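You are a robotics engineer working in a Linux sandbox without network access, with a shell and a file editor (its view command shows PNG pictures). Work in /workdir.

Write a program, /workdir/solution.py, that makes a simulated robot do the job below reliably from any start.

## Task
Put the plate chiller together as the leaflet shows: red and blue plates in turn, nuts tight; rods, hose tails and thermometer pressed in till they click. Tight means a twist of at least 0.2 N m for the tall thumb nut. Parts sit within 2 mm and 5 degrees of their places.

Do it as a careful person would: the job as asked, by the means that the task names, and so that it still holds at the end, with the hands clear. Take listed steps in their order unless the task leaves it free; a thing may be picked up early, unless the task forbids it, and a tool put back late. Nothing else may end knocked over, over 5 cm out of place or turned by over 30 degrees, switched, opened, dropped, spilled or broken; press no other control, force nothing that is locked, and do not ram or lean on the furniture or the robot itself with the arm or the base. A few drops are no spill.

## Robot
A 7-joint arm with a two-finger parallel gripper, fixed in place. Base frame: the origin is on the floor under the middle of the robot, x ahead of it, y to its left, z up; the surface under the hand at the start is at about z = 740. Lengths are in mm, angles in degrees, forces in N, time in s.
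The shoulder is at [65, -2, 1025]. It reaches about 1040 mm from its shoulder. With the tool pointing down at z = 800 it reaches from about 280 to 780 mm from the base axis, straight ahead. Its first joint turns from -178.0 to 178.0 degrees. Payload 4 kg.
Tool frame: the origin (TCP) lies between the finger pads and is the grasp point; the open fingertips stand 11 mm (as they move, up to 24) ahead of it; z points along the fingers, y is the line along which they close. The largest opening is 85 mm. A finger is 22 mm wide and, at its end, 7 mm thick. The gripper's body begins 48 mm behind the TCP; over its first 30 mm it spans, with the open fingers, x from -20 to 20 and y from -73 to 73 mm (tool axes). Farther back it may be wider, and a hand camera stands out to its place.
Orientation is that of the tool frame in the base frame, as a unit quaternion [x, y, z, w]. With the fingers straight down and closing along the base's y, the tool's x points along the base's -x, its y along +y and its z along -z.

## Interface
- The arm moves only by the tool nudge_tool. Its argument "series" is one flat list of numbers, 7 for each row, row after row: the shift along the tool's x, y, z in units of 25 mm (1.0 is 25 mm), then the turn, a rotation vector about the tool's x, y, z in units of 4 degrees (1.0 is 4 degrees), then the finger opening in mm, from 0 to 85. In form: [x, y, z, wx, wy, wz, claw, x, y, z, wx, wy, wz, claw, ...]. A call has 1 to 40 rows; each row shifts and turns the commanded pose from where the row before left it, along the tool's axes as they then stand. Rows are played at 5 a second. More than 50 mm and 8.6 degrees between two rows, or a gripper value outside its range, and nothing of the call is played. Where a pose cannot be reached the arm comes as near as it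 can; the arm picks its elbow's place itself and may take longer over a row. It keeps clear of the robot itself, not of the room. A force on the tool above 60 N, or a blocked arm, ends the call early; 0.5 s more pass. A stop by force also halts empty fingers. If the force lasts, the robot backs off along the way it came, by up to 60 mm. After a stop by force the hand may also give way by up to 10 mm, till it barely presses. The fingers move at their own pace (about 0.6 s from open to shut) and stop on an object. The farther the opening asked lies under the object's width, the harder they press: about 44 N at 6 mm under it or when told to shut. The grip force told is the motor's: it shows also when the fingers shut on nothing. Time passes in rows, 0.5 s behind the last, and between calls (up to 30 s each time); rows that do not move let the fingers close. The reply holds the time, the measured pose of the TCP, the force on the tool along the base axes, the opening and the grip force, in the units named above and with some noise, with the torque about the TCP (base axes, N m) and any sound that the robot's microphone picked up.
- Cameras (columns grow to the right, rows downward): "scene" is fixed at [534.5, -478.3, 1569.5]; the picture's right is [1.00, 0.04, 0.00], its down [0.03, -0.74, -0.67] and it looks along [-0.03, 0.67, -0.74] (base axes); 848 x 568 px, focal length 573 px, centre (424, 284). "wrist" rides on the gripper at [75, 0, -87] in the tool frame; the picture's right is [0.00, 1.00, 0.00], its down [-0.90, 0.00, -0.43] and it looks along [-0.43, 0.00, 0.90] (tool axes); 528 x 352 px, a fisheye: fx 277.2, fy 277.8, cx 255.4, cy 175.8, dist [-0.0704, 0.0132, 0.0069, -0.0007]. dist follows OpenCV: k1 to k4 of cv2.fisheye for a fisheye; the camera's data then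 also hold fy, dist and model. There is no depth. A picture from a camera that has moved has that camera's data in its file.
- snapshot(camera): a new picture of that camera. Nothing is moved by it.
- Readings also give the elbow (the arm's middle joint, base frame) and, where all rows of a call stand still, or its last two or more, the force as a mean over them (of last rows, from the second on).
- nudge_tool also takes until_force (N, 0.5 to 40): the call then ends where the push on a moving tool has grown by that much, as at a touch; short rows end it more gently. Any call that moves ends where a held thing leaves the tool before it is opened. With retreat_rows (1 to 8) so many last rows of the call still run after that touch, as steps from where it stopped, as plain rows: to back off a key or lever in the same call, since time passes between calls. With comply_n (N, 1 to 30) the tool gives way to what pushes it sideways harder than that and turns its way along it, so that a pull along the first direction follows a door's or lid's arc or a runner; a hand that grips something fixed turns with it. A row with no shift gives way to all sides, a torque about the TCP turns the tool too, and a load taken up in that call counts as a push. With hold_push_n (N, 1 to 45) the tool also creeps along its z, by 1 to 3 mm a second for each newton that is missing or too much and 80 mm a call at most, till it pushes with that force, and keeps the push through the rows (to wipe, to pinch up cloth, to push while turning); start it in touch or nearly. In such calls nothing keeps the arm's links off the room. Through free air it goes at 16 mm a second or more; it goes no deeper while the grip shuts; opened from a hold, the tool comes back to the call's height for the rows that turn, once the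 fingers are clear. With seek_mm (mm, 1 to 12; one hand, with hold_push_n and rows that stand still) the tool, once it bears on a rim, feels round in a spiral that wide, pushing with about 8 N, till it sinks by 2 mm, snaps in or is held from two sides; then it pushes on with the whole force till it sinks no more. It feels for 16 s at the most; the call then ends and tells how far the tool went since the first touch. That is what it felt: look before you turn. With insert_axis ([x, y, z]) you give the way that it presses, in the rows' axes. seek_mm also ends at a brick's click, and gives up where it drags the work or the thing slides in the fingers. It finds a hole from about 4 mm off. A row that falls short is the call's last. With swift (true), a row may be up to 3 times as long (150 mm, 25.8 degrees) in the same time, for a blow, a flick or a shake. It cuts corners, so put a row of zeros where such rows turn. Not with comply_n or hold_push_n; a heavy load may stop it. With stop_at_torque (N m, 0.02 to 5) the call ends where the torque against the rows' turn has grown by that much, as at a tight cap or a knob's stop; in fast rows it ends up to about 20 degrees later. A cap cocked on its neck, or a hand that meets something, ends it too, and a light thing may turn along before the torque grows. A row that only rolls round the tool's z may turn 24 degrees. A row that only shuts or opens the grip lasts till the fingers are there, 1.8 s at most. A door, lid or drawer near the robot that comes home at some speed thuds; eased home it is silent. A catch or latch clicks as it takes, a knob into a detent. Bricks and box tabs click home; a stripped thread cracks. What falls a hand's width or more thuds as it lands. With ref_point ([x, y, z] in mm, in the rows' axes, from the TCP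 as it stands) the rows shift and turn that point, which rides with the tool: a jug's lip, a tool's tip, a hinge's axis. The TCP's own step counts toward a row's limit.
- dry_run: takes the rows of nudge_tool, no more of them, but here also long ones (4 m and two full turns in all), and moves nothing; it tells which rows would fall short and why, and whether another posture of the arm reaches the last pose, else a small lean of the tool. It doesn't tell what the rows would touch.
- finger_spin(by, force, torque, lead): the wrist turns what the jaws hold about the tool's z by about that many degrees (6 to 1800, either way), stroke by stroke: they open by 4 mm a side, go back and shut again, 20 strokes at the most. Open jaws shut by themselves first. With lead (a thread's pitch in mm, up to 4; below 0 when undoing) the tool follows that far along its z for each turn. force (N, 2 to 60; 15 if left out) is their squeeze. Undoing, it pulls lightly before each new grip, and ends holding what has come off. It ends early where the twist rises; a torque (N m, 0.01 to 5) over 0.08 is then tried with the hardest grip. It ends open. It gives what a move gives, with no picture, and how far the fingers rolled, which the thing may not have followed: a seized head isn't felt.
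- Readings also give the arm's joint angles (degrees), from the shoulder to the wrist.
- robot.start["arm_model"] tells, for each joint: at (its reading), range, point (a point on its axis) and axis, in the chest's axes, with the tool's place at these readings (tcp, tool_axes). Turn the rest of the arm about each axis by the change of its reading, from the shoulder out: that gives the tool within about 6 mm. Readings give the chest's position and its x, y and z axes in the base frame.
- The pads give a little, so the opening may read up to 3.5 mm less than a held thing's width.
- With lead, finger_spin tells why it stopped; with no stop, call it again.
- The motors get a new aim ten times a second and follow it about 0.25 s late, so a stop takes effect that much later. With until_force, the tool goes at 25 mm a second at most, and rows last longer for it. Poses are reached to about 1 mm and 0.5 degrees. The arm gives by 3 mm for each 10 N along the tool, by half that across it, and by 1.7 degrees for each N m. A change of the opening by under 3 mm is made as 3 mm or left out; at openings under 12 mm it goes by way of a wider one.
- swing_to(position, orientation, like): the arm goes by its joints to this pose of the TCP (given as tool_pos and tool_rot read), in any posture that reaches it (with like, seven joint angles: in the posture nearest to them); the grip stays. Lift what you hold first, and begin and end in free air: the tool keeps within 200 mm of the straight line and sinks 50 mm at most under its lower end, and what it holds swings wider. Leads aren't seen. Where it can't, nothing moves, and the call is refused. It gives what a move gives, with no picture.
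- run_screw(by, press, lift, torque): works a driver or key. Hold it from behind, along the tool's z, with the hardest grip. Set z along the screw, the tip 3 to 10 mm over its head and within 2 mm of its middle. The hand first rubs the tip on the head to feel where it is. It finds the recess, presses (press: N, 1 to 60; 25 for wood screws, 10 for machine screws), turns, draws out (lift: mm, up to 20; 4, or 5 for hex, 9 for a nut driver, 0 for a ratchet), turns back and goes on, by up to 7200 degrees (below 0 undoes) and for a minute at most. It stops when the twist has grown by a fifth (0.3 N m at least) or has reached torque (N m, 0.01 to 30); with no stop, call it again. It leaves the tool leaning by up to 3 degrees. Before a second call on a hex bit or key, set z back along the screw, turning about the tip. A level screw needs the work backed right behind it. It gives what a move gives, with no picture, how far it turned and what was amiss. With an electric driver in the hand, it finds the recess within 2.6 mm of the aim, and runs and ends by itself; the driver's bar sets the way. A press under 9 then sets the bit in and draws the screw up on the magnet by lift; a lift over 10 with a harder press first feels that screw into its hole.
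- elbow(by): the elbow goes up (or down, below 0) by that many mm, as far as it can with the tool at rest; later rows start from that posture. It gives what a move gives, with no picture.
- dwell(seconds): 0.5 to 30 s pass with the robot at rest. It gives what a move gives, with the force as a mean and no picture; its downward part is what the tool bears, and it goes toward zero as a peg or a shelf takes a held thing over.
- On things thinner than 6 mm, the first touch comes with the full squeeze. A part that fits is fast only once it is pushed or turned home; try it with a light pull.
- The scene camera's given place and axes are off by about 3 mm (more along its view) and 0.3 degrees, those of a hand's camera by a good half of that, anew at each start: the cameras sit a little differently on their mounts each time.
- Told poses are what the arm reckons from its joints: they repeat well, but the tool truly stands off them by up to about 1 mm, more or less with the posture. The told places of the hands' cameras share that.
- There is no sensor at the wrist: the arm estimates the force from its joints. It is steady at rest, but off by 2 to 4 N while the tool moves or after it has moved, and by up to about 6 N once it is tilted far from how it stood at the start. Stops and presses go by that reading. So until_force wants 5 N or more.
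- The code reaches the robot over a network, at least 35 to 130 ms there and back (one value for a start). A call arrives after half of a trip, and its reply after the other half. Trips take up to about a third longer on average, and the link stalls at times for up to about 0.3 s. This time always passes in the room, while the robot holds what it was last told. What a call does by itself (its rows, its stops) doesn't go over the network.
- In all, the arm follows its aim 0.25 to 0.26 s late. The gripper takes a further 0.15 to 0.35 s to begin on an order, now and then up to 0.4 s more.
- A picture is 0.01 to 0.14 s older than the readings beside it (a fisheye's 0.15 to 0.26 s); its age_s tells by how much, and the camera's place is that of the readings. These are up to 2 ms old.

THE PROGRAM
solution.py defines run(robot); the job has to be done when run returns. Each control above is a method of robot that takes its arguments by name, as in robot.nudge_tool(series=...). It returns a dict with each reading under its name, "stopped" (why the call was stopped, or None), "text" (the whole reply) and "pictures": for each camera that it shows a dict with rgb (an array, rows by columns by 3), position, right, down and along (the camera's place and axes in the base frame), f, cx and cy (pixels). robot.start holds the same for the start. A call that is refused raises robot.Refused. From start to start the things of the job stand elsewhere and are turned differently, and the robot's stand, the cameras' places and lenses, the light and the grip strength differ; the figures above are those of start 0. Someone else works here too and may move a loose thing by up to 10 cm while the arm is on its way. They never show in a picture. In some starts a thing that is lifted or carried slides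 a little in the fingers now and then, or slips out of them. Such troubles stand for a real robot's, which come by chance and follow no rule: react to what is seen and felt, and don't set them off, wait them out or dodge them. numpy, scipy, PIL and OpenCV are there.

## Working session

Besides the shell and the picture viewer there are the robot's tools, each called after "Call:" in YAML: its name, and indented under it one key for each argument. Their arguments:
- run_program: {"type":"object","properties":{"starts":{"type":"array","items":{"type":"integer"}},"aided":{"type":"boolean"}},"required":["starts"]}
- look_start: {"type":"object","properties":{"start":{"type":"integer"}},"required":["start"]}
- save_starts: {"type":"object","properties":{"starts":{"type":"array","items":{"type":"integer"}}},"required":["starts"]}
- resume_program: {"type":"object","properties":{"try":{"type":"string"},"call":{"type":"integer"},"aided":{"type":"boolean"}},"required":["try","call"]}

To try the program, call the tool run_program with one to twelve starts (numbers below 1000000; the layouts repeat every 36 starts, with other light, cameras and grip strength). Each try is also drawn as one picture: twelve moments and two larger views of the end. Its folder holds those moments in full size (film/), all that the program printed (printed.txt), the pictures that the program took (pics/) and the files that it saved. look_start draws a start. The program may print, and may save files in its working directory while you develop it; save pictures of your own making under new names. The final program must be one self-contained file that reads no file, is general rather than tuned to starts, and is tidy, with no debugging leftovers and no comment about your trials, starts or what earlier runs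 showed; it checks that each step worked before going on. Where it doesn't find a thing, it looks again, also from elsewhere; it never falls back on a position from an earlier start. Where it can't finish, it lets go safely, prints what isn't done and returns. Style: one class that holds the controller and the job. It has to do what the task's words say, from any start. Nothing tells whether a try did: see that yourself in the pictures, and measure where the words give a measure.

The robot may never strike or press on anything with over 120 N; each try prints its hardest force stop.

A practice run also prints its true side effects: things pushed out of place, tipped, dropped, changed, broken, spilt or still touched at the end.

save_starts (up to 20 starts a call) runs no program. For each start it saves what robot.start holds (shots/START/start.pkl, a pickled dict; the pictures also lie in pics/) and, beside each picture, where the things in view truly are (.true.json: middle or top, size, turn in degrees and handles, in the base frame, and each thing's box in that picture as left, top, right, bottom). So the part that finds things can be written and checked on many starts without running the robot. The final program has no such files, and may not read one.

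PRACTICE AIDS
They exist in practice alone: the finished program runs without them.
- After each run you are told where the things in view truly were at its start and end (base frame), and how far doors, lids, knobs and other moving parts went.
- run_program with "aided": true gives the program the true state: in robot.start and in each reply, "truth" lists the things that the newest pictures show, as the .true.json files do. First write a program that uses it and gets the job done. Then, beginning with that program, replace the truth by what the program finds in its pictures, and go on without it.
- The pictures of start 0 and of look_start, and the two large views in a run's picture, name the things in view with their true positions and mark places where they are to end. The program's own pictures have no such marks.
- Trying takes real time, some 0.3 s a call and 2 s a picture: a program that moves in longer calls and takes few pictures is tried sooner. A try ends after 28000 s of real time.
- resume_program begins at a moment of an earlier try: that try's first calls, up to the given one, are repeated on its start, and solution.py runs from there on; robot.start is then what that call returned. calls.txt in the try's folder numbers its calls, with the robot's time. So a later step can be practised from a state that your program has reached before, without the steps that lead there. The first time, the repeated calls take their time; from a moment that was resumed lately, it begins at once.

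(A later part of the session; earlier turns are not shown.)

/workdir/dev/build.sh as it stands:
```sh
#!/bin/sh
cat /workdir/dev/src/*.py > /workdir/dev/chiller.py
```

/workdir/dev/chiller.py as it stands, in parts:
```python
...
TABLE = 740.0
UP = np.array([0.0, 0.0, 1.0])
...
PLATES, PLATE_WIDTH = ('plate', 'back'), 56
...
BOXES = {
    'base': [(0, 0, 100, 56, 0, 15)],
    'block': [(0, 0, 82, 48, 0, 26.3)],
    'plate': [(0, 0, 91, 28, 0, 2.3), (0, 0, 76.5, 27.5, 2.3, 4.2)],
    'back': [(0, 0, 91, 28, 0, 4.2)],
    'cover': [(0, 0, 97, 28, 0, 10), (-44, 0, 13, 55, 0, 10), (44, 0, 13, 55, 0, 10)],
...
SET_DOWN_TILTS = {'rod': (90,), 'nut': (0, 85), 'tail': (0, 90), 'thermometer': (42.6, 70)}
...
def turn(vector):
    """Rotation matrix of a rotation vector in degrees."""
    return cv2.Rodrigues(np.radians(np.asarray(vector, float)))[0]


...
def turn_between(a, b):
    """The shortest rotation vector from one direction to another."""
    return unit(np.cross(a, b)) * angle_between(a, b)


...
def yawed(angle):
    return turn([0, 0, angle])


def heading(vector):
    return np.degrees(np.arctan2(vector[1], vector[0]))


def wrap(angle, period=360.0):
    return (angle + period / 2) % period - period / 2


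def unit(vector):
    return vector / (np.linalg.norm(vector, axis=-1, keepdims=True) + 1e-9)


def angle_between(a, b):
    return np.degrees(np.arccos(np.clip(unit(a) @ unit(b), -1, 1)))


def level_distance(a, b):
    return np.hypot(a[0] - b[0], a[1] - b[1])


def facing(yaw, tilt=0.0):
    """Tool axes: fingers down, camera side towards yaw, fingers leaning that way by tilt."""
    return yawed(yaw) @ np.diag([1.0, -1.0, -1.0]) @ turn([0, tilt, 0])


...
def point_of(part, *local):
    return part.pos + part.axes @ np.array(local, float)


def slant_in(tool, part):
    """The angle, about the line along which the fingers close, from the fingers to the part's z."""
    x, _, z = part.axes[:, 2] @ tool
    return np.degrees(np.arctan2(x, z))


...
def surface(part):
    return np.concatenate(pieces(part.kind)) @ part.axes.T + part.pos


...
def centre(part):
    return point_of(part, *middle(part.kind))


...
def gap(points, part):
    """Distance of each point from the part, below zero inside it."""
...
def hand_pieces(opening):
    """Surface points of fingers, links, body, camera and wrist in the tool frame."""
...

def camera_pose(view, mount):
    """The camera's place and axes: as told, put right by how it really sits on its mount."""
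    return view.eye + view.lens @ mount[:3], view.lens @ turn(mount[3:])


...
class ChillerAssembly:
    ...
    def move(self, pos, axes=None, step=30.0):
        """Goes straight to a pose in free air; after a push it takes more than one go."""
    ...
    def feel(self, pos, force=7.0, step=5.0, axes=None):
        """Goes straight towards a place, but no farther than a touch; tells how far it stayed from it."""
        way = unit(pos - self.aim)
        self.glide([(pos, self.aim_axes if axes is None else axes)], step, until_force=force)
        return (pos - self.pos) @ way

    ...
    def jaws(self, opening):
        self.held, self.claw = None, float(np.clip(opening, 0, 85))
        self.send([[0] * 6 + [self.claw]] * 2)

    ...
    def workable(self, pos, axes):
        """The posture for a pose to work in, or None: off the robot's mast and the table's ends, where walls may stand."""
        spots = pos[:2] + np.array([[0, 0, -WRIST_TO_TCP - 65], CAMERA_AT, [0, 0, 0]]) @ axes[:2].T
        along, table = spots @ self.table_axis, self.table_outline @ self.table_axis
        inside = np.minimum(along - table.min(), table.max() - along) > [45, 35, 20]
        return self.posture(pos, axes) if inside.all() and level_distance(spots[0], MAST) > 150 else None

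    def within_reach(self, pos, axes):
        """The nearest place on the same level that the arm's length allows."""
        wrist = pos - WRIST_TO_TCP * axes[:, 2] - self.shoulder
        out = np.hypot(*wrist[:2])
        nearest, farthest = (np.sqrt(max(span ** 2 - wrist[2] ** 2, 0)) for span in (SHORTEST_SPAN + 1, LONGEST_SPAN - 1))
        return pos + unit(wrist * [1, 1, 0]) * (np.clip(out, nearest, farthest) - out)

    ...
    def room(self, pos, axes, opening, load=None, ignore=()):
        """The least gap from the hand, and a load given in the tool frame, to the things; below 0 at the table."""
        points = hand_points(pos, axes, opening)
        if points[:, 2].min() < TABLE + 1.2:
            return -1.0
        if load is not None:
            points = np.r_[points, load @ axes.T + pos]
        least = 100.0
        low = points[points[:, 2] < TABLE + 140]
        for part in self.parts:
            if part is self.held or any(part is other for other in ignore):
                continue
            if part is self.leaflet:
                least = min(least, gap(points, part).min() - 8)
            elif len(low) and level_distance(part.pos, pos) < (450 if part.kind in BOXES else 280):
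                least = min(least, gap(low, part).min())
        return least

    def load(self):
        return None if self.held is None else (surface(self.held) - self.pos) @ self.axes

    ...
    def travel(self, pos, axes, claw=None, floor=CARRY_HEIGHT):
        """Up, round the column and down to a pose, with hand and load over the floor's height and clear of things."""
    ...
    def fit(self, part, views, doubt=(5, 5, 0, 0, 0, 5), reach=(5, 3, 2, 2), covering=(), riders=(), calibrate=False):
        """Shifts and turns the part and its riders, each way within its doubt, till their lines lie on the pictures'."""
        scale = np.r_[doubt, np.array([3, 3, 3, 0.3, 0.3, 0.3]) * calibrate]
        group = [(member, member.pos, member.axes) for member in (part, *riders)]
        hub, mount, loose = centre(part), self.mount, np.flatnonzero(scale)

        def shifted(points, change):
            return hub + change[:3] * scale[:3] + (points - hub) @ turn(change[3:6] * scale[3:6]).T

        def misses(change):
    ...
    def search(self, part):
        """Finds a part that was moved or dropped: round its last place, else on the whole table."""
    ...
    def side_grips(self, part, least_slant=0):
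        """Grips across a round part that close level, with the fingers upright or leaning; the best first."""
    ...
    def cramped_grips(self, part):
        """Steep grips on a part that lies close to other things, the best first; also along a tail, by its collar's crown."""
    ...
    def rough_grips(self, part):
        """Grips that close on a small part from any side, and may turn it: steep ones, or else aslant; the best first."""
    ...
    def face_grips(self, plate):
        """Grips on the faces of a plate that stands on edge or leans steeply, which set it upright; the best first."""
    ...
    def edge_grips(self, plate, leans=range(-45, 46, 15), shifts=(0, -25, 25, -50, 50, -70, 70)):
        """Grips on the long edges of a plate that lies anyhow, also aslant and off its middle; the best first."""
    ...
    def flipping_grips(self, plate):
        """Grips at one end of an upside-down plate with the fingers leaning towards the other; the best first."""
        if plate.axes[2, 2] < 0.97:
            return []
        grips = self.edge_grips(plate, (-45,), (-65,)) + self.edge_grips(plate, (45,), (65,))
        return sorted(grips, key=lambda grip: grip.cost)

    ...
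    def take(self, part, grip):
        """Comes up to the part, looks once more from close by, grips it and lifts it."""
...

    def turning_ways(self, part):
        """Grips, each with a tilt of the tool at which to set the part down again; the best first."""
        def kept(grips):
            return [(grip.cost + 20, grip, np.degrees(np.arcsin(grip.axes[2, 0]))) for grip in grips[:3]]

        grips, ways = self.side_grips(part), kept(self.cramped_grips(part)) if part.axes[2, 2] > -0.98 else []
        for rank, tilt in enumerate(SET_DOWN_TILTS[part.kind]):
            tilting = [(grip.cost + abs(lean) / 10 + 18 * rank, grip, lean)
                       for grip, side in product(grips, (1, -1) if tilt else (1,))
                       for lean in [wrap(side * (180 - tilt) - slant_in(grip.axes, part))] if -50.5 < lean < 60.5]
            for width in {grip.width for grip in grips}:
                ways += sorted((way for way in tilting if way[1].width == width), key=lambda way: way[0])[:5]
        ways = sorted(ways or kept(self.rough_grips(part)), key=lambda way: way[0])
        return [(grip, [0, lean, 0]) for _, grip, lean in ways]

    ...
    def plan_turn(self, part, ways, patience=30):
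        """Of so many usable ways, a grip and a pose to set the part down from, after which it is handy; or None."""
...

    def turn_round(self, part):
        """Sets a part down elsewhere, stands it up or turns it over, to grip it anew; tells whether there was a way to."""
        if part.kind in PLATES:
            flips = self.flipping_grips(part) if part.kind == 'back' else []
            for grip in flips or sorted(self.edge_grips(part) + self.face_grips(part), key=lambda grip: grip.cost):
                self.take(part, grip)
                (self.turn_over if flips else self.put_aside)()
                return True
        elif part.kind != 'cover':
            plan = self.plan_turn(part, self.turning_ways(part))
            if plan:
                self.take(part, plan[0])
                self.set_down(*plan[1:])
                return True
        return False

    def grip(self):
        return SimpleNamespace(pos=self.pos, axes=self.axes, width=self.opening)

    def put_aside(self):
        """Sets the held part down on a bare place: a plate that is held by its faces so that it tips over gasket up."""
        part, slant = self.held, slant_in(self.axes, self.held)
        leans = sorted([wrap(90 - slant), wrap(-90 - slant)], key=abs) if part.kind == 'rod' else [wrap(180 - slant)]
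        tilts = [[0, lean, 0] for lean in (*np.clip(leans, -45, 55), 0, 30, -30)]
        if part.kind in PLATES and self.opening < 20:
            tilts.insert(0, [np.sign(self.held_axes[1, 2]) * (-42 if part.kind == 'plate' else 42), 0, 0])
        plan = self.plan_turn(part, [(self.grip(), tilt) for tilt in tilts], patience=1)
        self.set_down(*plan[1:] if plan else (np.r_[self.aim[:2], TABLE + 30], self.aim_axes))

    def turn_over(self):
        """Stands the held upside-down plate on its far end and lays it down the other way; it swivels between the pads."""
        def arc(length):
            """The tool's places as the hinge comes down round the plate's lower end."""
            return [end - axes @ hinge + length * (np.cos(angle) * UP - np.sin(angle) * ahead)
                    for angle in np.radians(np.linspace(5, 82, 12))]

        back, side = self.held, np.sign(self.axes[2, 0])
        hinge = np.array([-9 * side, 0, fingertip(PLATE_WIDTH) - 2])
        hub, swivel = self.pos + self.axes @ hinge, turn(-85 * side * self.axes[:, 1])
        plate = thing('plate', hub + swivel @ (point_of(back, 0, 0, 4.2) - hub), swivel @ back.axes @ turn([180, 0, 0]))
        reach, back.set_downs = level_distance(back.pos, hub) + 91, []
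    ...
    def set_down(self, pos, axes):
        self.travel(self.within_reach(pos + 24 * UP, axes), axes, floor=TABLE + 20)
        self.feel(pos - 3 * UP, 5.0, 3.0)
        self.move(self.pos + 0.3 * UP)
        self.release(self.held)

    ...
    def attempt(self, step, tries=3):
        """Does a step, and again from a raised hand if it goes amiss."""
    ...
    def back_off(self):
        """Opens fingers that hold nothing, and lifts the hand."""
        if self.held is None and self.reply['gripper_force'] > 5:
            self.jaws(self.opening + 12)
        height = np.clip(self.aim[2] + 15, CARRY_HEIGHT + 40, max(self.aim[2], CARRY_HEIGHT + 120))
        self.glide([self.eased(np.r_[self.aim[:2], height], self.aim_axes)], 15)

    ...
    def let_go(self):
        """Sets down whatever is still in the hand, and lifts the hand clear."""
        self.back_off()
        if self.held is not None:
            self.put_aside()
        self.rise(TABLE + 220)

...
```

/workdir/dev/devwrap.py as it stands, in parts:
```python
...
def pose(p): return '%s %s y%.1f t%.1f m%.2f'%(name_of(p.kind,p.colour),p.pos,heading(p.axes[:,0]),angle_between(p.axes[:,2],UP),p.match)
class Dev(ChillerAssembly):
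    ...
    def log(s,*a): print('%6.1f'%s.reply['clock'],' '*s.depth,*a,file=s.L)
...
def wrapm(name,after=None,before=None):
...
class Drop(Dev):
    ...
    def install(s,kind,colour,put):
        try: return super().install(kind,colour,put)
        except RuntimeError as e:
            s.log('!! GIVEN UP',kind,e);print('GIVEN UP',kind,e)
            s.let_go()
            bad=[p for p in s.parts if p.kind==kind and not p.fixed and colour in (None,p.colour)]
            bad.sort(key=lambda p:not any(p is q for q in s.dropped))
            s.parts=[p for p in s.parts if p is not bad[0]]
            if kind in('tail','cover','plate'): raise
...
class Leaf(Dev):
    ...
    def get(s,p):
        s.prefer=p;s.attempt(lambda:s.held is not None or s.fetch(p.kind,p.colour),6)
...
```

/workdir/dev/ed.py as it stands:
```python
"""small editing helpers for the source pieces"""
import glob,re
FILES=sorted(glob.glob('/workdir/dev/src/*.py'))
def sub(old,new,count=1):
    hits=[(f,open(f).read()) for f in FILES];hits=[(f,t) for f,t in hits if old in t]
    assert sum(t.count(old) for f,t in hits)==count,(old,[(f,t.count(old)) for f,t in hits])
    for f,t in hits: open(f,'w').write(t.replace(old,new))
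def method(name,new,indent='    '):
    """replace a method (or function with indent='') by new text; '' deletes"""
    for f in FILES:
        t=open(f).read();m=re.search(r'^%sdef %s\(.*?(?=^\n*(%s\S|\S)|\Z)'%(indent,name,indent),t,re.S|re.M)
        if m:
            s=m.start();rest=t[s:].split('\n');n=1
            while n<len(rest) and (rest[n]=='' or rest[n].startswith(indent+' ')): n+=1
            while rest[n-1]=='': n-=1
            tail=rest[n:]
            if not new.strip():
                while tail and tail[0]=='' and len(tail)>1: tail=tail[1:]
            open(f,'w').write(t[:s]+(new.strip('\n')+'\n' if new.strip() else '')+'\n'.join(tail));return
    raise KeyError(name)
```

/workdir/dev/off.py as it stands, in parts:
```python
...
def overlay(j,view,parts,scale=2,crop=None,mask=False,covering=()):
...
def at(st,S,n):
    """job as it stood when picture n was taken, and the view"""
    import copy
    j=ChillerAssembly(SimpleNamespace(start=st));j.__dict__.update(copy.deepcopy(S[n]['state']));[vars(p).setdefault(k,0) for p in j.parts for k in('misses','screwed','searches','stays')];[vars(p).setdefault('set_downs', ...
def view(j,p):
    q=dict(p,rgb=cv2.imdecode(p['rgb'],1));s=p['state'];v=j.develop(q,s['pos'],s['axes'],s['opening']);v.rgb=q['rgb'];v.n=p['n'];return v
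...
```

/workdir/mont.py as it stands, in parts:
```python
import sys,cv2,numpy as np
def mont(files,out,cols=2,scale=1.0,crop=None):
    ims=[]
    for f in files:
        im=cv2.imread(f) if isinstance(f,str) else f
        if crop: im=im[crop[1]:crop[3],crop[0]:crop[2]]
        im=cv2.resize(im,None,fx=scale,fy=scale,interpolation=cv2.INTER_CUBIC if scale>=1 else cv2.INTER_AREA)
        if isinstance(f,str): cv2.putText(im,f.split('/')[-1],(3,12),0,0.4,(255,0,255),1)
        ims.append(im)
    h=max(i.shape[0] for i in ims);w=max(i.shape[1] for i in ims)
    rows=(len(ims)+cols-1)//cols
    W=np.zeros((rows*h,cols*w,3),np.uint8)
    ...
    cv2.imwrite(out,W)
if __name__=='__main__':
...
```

```bash
cd /workdir/dev; for s in 8 20; do echo == $s; grep -v "travel:\|swing:\|twist" ../runs/027_start$s/log.txt | awk '$1 ~ /^[0-9]/' | grep -v "look_at\|move:\|find_anywhere" | cut -c1-165 | awk '/DROP guide/{f=1} f' | head -34; done
```

```text
== 8
 643.1  DROP guide rod [782.6  94.6 765.3] y150.6 t10.2 m0.50 [-78.9   0.7  62.2]
 645.8   search guide rod [782.6  94.6 765.3] y150.6 t10.2 m0.50
 662.7   search: #39 guide rod [769.6  87.6 744. ] y-98.5 t90.0 m0.94
 662.7   plan_turn: to [668.5  82.2 768.5] lean 30 width 10 cpu 140
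 662.7   take guide rod [769.6  87.6 744. ] y-98.5 t90.0 m0.94 lean 30 open 17 cost 38.4
 681.7    feel: short 0.3 at [745.8  12.9 781.6] e[-0.1 -0.7  0.1] ()
 682.7    confirm: #40 True guide rod [769.6  86.7 744. ] y-98.7 t90.0 m0.77
 685.5         > [751.1  14.4 767.4] F [0.0, 1.4, 1.6] g 16.3 ['stopped in row 6: touch']
 685.5    feel: short 4.3 at [751.1  14.4 767.4] e[-1.6 -0.9  3.9] (5.0, 3.0)
 687.5    shut 0.0
 688.8    !! take the fingers missed the guide rod [751.1  14.3 767.5] [-13.2  55.5 -15.8  84.5  -1.9  13.8  29. ]
 691.0   search guide rod [769.6  86.7 744. ] y-98.7 t90.0 m0.77
 727.7   search: #45 guide rod [775.6  88.1 744. ] y-100.9 t90.0 m0.90
 727.7   plan_turn: to [675.1  51.9 780.5] lean 7 width 4 cpu 157
 727.7   take guide rod [775.6  88.1 744. ] y-100.9 t90.0 m0.90 lean 15 open 11 cost 28.1
 748.2    feel: short -0.7 at [751.7  19.4 783.2] e[-0.1 -1.1 -1. ] ()
 749.2    confirm: #46 True guide rod [775.6  87.2 744. ] y-101.1 t90.0 m0.62
 752.1         > [753.5  20.6 770.5] F [-0.3, 0.5, 1.0] g 11.3 ['stopped in row 6: touch']
 752.1    feel: short 6.7 at [753.5  20.6 770.5] e[ 0.6 -2.9  6.3] (5.0, 3.0)
 753.3    shut 0.0
 754.7    !! take the fingers missed the guide rod [752.7  21.3 770.2] [ -1.6  65.1   8.8  50.1 -25.4  63.2 -34.3]
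 756.8   search guide rod [775.6  87.2 744. ] y-101.1 t90.0 m0.62
 798.5   search: #51 guide rod [772.4  86.6 744. ] y-99.9 t90.0 m0.90
 798.5   plan_turn: to [675.4  52.1 780.4] lean 7 width 4 cpu 179
 798.5   take guide rod [772.4  86.6 744. ] y-99.9 t90.0 m0.90 lean 15 open 11 cost 29.1
 820.6    feel: short 0.7 at [748.8  19.5 785. ] e[-0.6  0.4  0.8] ()
 821.7    confirm: #52 True guide rod [773.5  85.7 744. ] y-99.8 t90.0 m0.64
 824.7         > [752.5  21.1 770.1] F [0.2, 0.2, 1.4] g 11.5 ['stopped in row 6: touch']
 824.7    feel: short 5.9 at [752.5  21.1 770.1] e[ 0.4 -0.9  5.9] (5.0, 3.0)
 826.0    shut 0.0
 827.4    !! take the fingers missed the guide rod [751.8  21.  770.4] [-16.5  69.5 -35.7  49.3  21.7  62.3 123.8]
 829.6   search guide rod [773.5  85.7 744. ] y-99.8 t90.0 m0.64
 877.3   search: #57 guide rod [771.1  91.2 744. ] y-94.5 t90.0 m0.93
 877.3   plan_turn: None guide rod [771.1  91.2 744. ] y-94.5 t90.0 m0.93
== 20
 807.8  DROP guide rod [ 681.1 -176.5  771. ] y-125.2 t19.7 m0.52 [11.6 -2.  66.3]
 811.0   search guide rod [ 681.1 -176.5  771. ] y-125.2 t19.7 m0.52
 857.8   search: #53 guide rod [ 578.3 -180.2  744. ] y-95.3 t90.0 m0.84
 857.8   plan_turn: None guide rod [ 578.3 -180.2  744. ] y-95.3 t90.0 m0.84
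 857.8   !! fetch there is no way to grip the guide rod [ 564.3 -240.8  855. ] [-46.8  50.9 -41.9  77.   34.8  64.9  68. ]
 877.0   search guide rod [ 578.3 -180.2  744. ] y-95.3 t90.0 m0.84
 946.2   search: #58 guide rod [ 578.6 -180.4  746. ] y174.8 t90.0 m0.72
 946.2   plan_turn: to [ 494.8 -322.4  783.7] lean 0 width 12 cpu 217
 946.2   take guide rod [ 578.6 -180.4  746. ] y174.8 t90.0 m0.72 lean 15 open 22 cost 19.4
 973.6    feel: short 0.7 at [ 588.6 -179.1  786.1] e[-0.5  0.2  0.7] ()
 974.6    confirm: #59 True guide rod [ 579.2 -180.   746. ] y174.3 t90.0 m0.66
 977.4    feel: short 2.1 at [ 588.9 -182.9  766.8] e[0.6 0.1 2.1] (5.0, 3.0)
 978.8    shut 0.0
 980.2    !! take the fingers missed the guide rod [ 588.3 -183.   766.8] [ -6.1  53.    9.2  79.9   9.8  50.3 -15.3]
 982.3   search guide rod [ 579.2 -180.   746. ] y174.3 t90.0 m0.66
1033.7   search: #64 guide rod [ 573.1 -190.5  743.9] y-179.7 t89.6 m0.74
1033.7   plan_turn: None guide rod [ 573.1 -190.5  743.9] y-179.7 t89.6 m0.74
1033.7   !! fetch there is no way to grip the guide rod [ 564.9 -247.8  875.6] [-48.1  50.4 -44.3  74.7  35.4  68.4  67.8]
1050.8   search guide rod [ 573.1 -190.5  743.9] y-179.7 t89.6 m0.74
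1110.5   search: #69 guide rod [ 573.2 -190.5  744.7] y-0.5 t90.0 m0.76
1110.5   plan_turn: to [ 471.  -378.3  784.3] lean 7 width 9 cpu 262
1110.5   take guide rod [ 573.2 -190.5  744.7] y-0.5 t90.0 m0.76 lean 15 open 19 cost 27.7
1136.6    feel: short -0.8 at [ 574.9 -269.   783.2] e[ 0.6  0.3 -0.6] ()
1137.7    confirm: #70 True guide rod [ 572.9 -191.7  744.7] y-0.2 t90.0 m0.65
1140.7         > [ 576.7 -267.5  768.9] F [1.0, 1.1, 2.0] g 19.2 ['stopped in row 6: touch']
1140.7    feel: short 4.1 at [ 576.7 -267.5  768.9] e[ 0.5 -0.3  4.2] (5.0, 3.0)
1142.1    shut 0.0
1143.9    !! take the fingers missed the guide rod [ 575.9 -268.6  770.8] [-32.1  54.2   6.5  75.6 -25.   54.6  51.6]
1146.0   search guide rod [ 572.9 -191.7  744.7] y-0.2 t90.0 m0.65
1208.1   search: #75 guide rod [ 575.4 -195.7  746.3] y177.5 t90.4 m0.69
1208.1   plan_turn: to [ 509.4 -331.4  784. ] lean 0 width 12 cpu 283
1208.1   take guide rod [ 575.4 -195.7  746.3] y177.5 t90.4 m0.69 lean 15 open 22 cost 19.0
1231.6    feel: short 0.8 at [ 588.1 -193.2  786.4] e[-0.8  0.2  0.8] ()
1232.7    confirm: #76 True guide rod [ 576.1 -195.6  746.3] y177.2 t90.4 m0.66
```

```bash
cd /workdir/dev; cat > /tmp/e.py <<'E'
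import sys; sys.path.insert(0,'/workdir/dev')
from ed import *
sub('''            return -1.0
        if load is not None:''','''            return -100.0
        if load is not None:''')
sub('''least = min(least, gap(points, part).min() - 8)''','''least = min(least, (gap(points, part) - np.interp(points[:, 2] - TABLE, (0, 100), (2, 8))).min())''')
method('turning_ways','''    def turning_ways(self, part):
        """Grips, each with its cost and a tilt of the tool at which to set the part down again."""
        grips, ways = self.side_grips(part), untilted(self.cramped_grips(part)) if part.axes[2, 2] > -0.98 else []
        for rank, tilt in enumerate(SET_DOWN_TILTS[part.kind]):
            tilting = [(grip.cost + abs(lean) / 10 + 18 * rank, grip, lean)
                       for grip, side in product(grips, (1, -1) if tilt else (1,))
                       for lean in [wrap(side * (180 - tilt) - slant_in(grip.axes, part))] if -50.5 < lean < 60.5]
            for width in {grip.width for grip in grips}:
                ways += sorted((way for way in tilting if way[1].width == width), key=lambda way: way[0])[:5]
        return ways
''')
sub('''def camera_pose(view, mount):''','''def untilted(grips):
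    """The best grips as ways to set a part down as it lay: cost, grip and the tool's tilt."""
    return [(grip.cost + 20, grip, np.degrees(np.arcsin(grip.axes[2, 0]))) for grip in grips[:3]]


def camera_pose(view, mount):''')
method('turn_round','''    def turn_round(self, part):
        """Sets a part down elsewhere, stands it up or turns it over, to grip it anew; tells whether there was a way to."""
        if part.kind in PLATES:
            flips = self.flipping_grips(part) if part.kind == 'back' else []
            for grip in flips or sorted(self.edge_grips(part) + self.face_grips(part), key=lambda grip: grip.cost):
                self.take(part, grip)
                (self.turn_over if flips else self.put_aside)()
                return True
        if part.kind in BOXES:
            return False
        ways = self.turning_ways(part)
        if (part.misses > 1 or not ways and part.kind == 'rod') and self.shove(part):
            return True
        ways = sorted(ways or untilted(self.rough_grips(part)), key=lambda way: way[0])
        plan = self.plan_turn(part, [(grip, [0, lean, 0]) for _, grip, lean in ways])
        if plan is None:
            return self.shove(part)
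        self.take(part, plan[0])
        self.set_down(*plan[1:])
        return True

    def free_shifts(self, part):
        """Directions in which to push a part that lies on the table, each with the shift that frees it most and how much."""
        points, border = surface(part), np.float32(self.table_outline)
        others = [other for other in self.parts if other is not part and other is not self.foot]

        def freedom(shift):
            gaps = [min(gap(points + share * shift, other).min() for other in others) for share in (0, 0.25, 0.5, 0.75, 1)]
            if min(gaps) < min(gaps[0], 1) - 1 or cv2.pointPolygonTest(border, tuple((centre(part) + shift)[:2]), True) < 30:
                return 0
            farther = level_distance(centre(part) + shift, self.shoulder) - level_distance(centre(part), self.shoulder)
            return min(gaps[-1], 25) - farther / 12 * (level_distance(part.pos, self.shoulder) > 650)

        for turned in range(0, 360, 180 if part.kind == 'rod' else 30) if points[:, 2].min() < TABLE + 4 else ():
            way = yawed(heading(part.axes[:, 2]) + turned)[:, 0]
            shift = max((length * yawed(veer) @ way for length in (30, 60) for veer in (0, -20, 20)), key=freedom)
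            if freedom(shift) > 5:
                yield way, shift, freedom(shift)

    def shoving_poses(self, part, way):
        """Poses with the shut fingertips just behind the part and over the table, each with its cost."""
        points, across = surface(part), np.cross(UP, way)
        for turned, tilt, lean in product(range(0, 360, 90), (0, -12, 12, -24, 24, -45, 45), (0, -20, 20, -40, 40)):
            axes = turn(tilt * way) @ turn(lean * across) @ facing(heading(way) + turned)
            fingers = np.concatenate(hand_pieces(0)[:2]) @ axes.T
            lift = TABLE + 1.6 - fingers[:, 2].min()
            low, high = (fingers[fingers[:, 2] + lift < z] for z in (centre(part)[2] + 0.5, points[:, 2].max() + 2))
            left, right = np.sort(low @ across)[[0, -1]]
            for side in np.linspace(left + 0.5, right - 0.5, 7) if right - left > 4 and axes[2, 2] < -0.49 else ():
                pos = (way * ((points @ way).min() - (high @ way).max() - 4) + across * (centre(part) @ across - side)
                       + lift * UP)
                yield pos, axes, (abs(tilt) + abs(lean)) / 15 - min(side - left, right - side, 5)

    def shove(self, part):
        """Slides a small part away from what hems it in, with shut fingers; tells whether there was a way to."""
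        plans = []
        for way, shift, freedom in self.free_shifts(part):
            for pos, axes, cost in self.shoving_poses(part, way):
                stops = [pos - 40 * axes[:, 2], pos, pos + 6 * way, pos + 6 * way + shift]
                if all(self.workable(stop, axes) is not None for stop in stops):
                    room = min(self.room(stop, axes, 0, ignore=[part, self.foot]) for stop in stops)
                    plans += [(cost - 2 * min(room, 3) - freedom / 3, stops, axes)] * int(room > -0.5)
        if not plans:
            return False
        _, stops, axes = min(plans, key=lambda plan: plan[0])
        self.travel(stops[0], axes, 0)
        if self.feel(stops[1], 6.0, 3.0) < 3 and self.feel(stops[2], 8.0, 3.0) < 3:
            self.feel(stops[3], 8.0)
            part.pos = part.pos + (self.pos - stops[2]) * [1, 1, 0]
        part.seen, part.misses, part.searches = False, 0, 0
        self.move(self.within_reach(self.aim - 3 * unit(stops[3] - stops[1]) - 40 * axes[:, 2], axes), step=15)
        return True
''')
E
python3 /tmp/e.py; sh build.sh; awk 'length>130' chiller.py; cat > _t.py <<'E'
from off import *
def plans(j,part):
    P=[]
    for way,shift,freedom in j.free_shifts(part):
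        n=0
        for pos,axes,cost in j.shoving_poses(part,way):
            stops=[pos-40*axes[:,2],pos,pos+6*way,pos+6*way+shift]
            if all(j.workable(s,axes) is not None for s in stops):
                room=min(j.room(s,axes,0,ignore=[part,j.foot]) for s in stops)
                P.append((cost-2*min(room,3)-freedom/3,room,cost,freedom,shift,pos,axes))
    return sorted(P,key=lambda p:p[0])
if __name__=='__main__':
  for run,ns in (('027_start8',(40,46,52,57)),('027_start20',(54,59,70)),('027_start46',(10,13,18))):
    st,S=load(run)
    for n in ns:
        j,_=at(st,S,n+ (n in(57,)) )
        kind='nut' if '46' in run else 'rod'
        ps=[q for q in j.parts if q.kind==kind and (kind=='nut' or abs(q.axes[2,2])<.3)]
        if not ps: print(run,n,'none');continue
        p=max(ps,key=lambda q:level_distance(q.pos,j.shoulder))
        t0=time.time();P=plans(j,p)
        print(run,n,p.pos,'gap',np.round(min(gap(surface(p),o).min() for o in j.parts if o is not p and o is not j.foot),1),'ways',len(j.turning_ways(p)),'plans',sum(x[1]>-.5 for x in P),'%.0fs'%(time.time()-t0))
        for x in P[:2]: print('    room %.1f cost %.1f free %.0f'%x[1:4],x[4],x[5],'lean %.0f'%angle_between(x[6][:,2],-UP))
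E
python3 _t.py
```

```text
027_start8 40 [769.6  87.6 744. ] gap 9.4 ways 0 plans 280 9s
    room 10.2 cost -4.2 free 19 [-11.9  58.8   0. ] [753.1  -0.9 766.6] lean 12
    room 10.2 cost -4.2 free 19 [-11.9  58.8   0. ] [753.1  -0.9 766.6] lean 12
027_start8 46 [775.6  88.1 744. ] gap 4.1 ways 0 plans 195 8s
    room 10.6 cost -4.2 free 12 [-9.5 59.2  0. ] [755.5   0.3 766.6] lean 12
    room 10.6 cost -4.2 free 12 [-9.5 59.2  0. ] [755.5   0.3 766.6] lean 12
027_start8 52 [772.4  86.6 744. ] gap 7.0 ways 0 plans 225 9s
    room 10.5 cost -4.2 free 16 [-10.5  59.1   0. ] [753.7  -1.5 766.6] lean 12
    room 10.5 cost -4.2 free 16 [-10.5  59.1   0. ] [753.7  -1.5 766.6] lean 12
027_start8 57 none
027_start20 54 none
027_start20 59 [ 578.6 -180.4  746. ] gap 3.6 ways 0 plans 223 17s
    room 3.6 cost -2.7 free 16 [12.8 27.1  0. ] [ 574.8 -270.4  765.6] lean 0
    room 3.6 cost -2.7 free 16 [12.8 27.1  0. ] [ 574.8 -270.4  765.6] lean 0
027_start20 70 [ 573.2 -190.5  744.7] gap 3.8 ways 0 plans 155 16s
    room 3.4 cost -5.0 free 20 [20.9 56.2  0. ] [ 569.2 -276.7  765.6] lean 0
    room 4.0 cost -5.0 free 20 [20.9 56.2  0. ] [ 572.7 -276.7  765.6] lean 0
027_start46 10 [481.9 782.5 740. ] gap 39.7 ways 0 plans 24 8s
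    room 6.4 cost -0.2 free 23 [23.  19.3  0. ] [450.2 757.4 767.1] lean 46
    room 6.4 cost -0.2 free 23 [23.  19.3  0. ] [450.2 757.4 767.1] lean 46
027_start46 13 [671.5 333.2 740. ] gap 25.5 ways 13 plans 2846 35s
    room 18.8 cost -5.0 free 30 [-52. -30.   0.] [692.1 345.1 765.6] lean 0
    room 21.1 cost -5.0 free 30 [-52. -30.   0.] [690.4 348.1 765.6] lean 0
027_start46 18 [505.  791.2 742. ] gap 54.3 ways 0 plans 3 4s
    room -1.3 cost 1.4 free 25 [ 25.6 -15.6   0. ] [460.1 792.9 764.7] lean 57
    room -1.8 cost 1.4 free 27 [-15.6 -25.6   0. ] [490.3 823.8 764.7] lean 57
```

```bash
cd /workdir/dev; cat > _t2.py <<'E'
from off import *
ims=[]
for run,ns in (('027_start8',(39,40,45)),('027_start20',(58,59,70))):
    st,S=load(run)
    for n in ns:
        j,_=at(st,S,n+1 if n in(39,45,58) else n);v=view(j,S[n])
        p=[q for q in j.parts if q.kind=='rod' and abs(q.axes[2,2])<.3][0]
        ims.append(overlay(j,v,[p,j.leaflet,j.base],3,crop=(centre(p),(520,420))))
mont(ims,'/workdir/v/a.png',3)
E
python3 _t2.py
```

```text
(no output)
```

View /workdir/v/a.png

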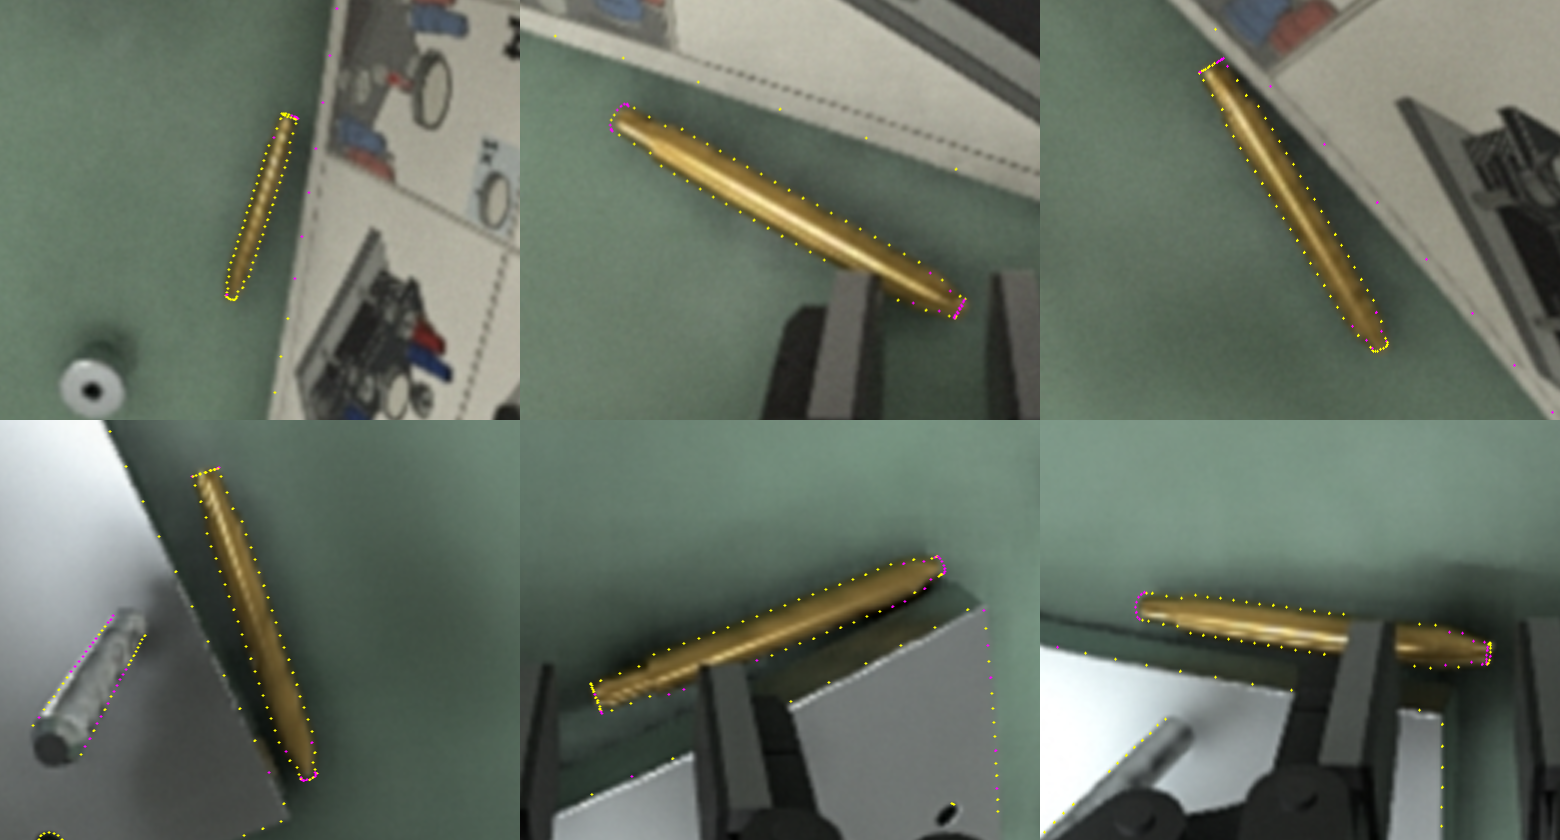

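```bash
cd /workdir/dev; cat > /tmp/e.py <<'E'
import sys; sys.path.insert(0,'/workdir/dev')
from ed import *
method('free_shifts','''    def free_shifts(self, part):
        """Directions in which to push a part that lies on the table, each with its best shift and the room and reach gained."""
        def gain(shift):
            gaps = [min(gap(points + share * shift, other).min() for other in others) for share in (0, 0.25, 0.5, 0.75, 1)]
            if min(gaps) < min(gaps[0], 1) - 1 or cv2.pointPolygonTest(border, tuple((hub + shift)[:2]), True) < 30:
                return 0
            out, then = (max(level_distance(place, self.shoulder), 680) for place in (hub, hub + shift))
            return min(gaps[-1], 25) - min(gaps[0], 25) + (out - then) / 2

        points, hub, border = surface(part), centre(part), np.float32(self.table_outline)
        others = [other for other in self.parts if other is not part and other is not self.foot]
        for turned in range(0, 360, 90 if part.kind == 'rod' else 30) if points[:, 2].min() < TABLE + 4 else ():
            way = yawed(heading(part.axes[:, 2]) + turned)[:, 0]
            shift = max((length * yawed(veer) @ way for length in (30, 60) for veer in (0, -20, 20)), key=gain)
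            if gain(shift) > 5:
                yield way, shift, gain(shift)
''')
sub('''        for way, shift, freedom in self.free_shifts(part):''','''        for way, shift, gain in self.free_shifts(part):''')
sub('''                    plans += [(cost - 2 * min(room, 3) - freedom / 3, stops, axes)] * int(room > -0.5)''','''                    if room > -0.5:
                        plans.append((cost - 2 * min(room, 3) - gain / 3, stops, axes))''')
E
python3 /tmp/e.py; sh build.sh; awk 'length>130' chiller.py; python3 _t.py
cat >> devwrap.py <<'E'
wrapm('shove',lambda s,r,p:'%s %s lean %.0f cpu %.0f'%(r,pose(p),angle_between(s.axes[:,2],-UP),time.process_time()-s.t0),lambda s,p:pose(p))
class Hem(Leaf):
    """practises parts that lie close along the base, the block or the leaflet"""
    def lay(s,p,rng,holder):
        for n in range(3000):
            if holder is s.leaflet: F=s.foot.axes;out=-F[:,1];spot=s.foot.pos+F[:,0]*rng.uniform(-180,180)
            else:
                a,b=BOXES[holder.kind][0][2:4];side=rng.choice([-1,1]);out=holder.axes[:,1]*side;spot=point_of(holder,rng.uniform(40-a,a-40),side*b,0)
            along=np.cross(UP,out)*rng.choice([-1,1])
            z=p.axes[:,2]
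            R=yawed(heading(along)-heading(z) if abs(z[2])<.7 else rng.uniform(0,360))
            if p.kind=='rod': R=turn(along*rng.uniform(-30,30))@turn(turn_between(z,along) if abs(z@along)<.9 else np.zeros(3)) if abs(z[2])>.7 else turn(along*rng.uniform(-25,25))@R
            axes=R@s.axes;pts=(surface(p)-s.pos)@R.T;c=R@(centre(p)-s.pos)
            pos=spot-c;pos=pos+out*(rng.uniform(.3,3)-((pts+pos-spot)@out).min());pos[2]=TABLE+1+n/100-pts[:,2].min()
            if s.workable(pos,axes) is not None and level_distance(spot,s.shoulder)<830 and s.room(pos,axes,s.opening+5)>1 and s.room(pos,axes,s.opening,s.load())>-3: break
        else: raise RuntimeError('no place to lay')
        s.travel(s.within_reach(pos+35*UP,axes),axes);s.move(pos,step=10)
        s.log('DROP',holder.kind,pose(p),'height',n/100);s.jaws(s.opening+5);p.seen=False;s.back_off()
    def fit_rods(s):
        rng=np.random.default_rng(int(s.robot.start['pictures']['scene']['rgb'].sum()))
        of=lambda k:sorted((p for p in s.parts if p.kind==k),key=lambda p:level_distance(p.pos,s.shoulder))
        rod=of('rod')[0]
        s.get(rod);s.put_aside()
        order=[s.base,s.leaflet,s.block];rng.shuffle(order)
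        todo=[(rod,order[0]),(of(rng.choice(['nut','tail']))[0],order[1]),(rod,order[1]),(rod,order[2])]
        for p,holder in todo:
            if s.reply['clock']>720: break
            try:
                s.get(p);s.lay(p,rng,holder)
                if p.kind!='rod': s.attempt(lambda:s.search(p));s.shove(p)
                s.get(p)
                s.log('GOT',pose(p));print('got',p.kind,holder.kind);s.put_aside()
            except RuntimeError as e:
                s.log('!! GIVEN UP',p.kind,e);print('GIVEN UP',p.kind,holder.kind,e);s.let_go()
        raise RuntimeError('enough')
E
cat mk.sh; sh mk.sh Hem; tail -8 ../solution.py
```

```text
027_start8 40 [769.6  87.6 744. ] gap 9.4 ways 0 plans 280 12s
    room 10.2 cost -4.2 free 12 [-11.9  58.8   0. ] [753.1  -0.9 766.6] lean 12
    room 10.2 cost -4.2 free 12 [-11.9  58.8   0. ] [753.1  -0.9 766.6] lean 12
027_start8 46 [775.6  88.1 744. ] gap 4.1 ways 0 plans 195 11s
    room 10.6 cost -4.2 free 9 [-9.5 59.2  0. ] [755.5   0.3 766.6] lean 12
    room 10.6 cost -4.2 free 9 [-9.5 59.2  0. ] [755.5   0.3 766.6] lean 12
027_start8 52 [772.4  86.6 744. ] gap 7.0 ways 0 plans 225 12s
    room 10.5 cost -4.2 free 10 [-10.5  59.1   0. ] [753.7  -1.5 766.6] lean 12
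    room 10.5 cost -4.2 free 10 [-10.5  59.1   0. ] [753.7  -1.5 766.6] lean 12
027_start8 57 none
027_start20 54 none
027_start20 59 [ 578.6 -180.4  746. ] gap 3.6 ways 0 plans 223 29s
    room 3.6 cost -2.7 free 13 [12.8 27.1  0. ] [ 574.8 -270.4  765.6] lean 0
    room 3.6 cost -2.7 free 13 [12.8 27.1  0. ] [ 574.8 -270.4  765.6] lean 0
027_start20 70 [ 573.2 -190.5  744.7] gap 3.8 ways 0 plans 99 21s
    room 3.4 cost -5.0 free 16 [20.9 56.2  0. ] [ 569.2 -276.7  765.6] lean 0
    room 4.0 cost -5.0 free 16 [20.9 56.2  0. ] [ 572.7 -276.7  765.6] lean 0
027_start46 10 [481.9 782.5 740. ] gap 39.7 ways 0 plans 0 8s
    room -7.7 cost -1.5 free 28 [-46.  -38.6   0. ] [488.9 809.4 766.4] lean 41
    room -8.3 cost -1.5 free 28 [-46.  -38.6   0. ] [492.3 807.5 766.4] lean 41
027_start46 13 [671.5 333.2 740. ] gap 25.5 ways 13 plans 1260 21s
    room 6.3 cost -5.0 free 8 [-46.   38.6   0. ] [680.4 310.8 765.6] lean 0
    room 5.6 cost -5.0 free 8 [-46.   38.6   0. ] [683.4 312.6 765.6] lean 0
027_start46 18 [505.  791.2 742. ] gap 54.3 ways 0 plans 0 4s
    room -7.4 cost -0.2 free 19 [ 19.2 -56.8   0. ] [477.4 808.6 767.1] lean 48
    room -7.4 cost -0.2 free 19 [ 19.2 -56.8   0. ] [477.4 808.6 767.1] lean 48
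#!/bin/sh
# mk.sh Dev|Drop : solution.py = program + logging in one file
cd /workdir/dev; sh build.sh
( cat chiller.py; grep -v '^from chiller' devwrap.py; printf 'def run(robot):\n    j=%s(robot);guard(j,j.run)\n' $1 ) > /workdir/solution.py
                if p.kind!='rod': s.attempt(lambda:s.search(p));s.shove(p)
                s.get(p)
                s.log('GOT',pose(p));print('got',p.kind,holder.kind);s.put_aside()
            except RuntimeError as e:
                s.log('!! GIVEN UP',p.kind,e);print('GIVEN UP',p.kind,holder.kind,e);s.let_go()
        raise RuntimeError('enough')
def run(robot):
    j=Hem(robot);guard(j,j.run)
```

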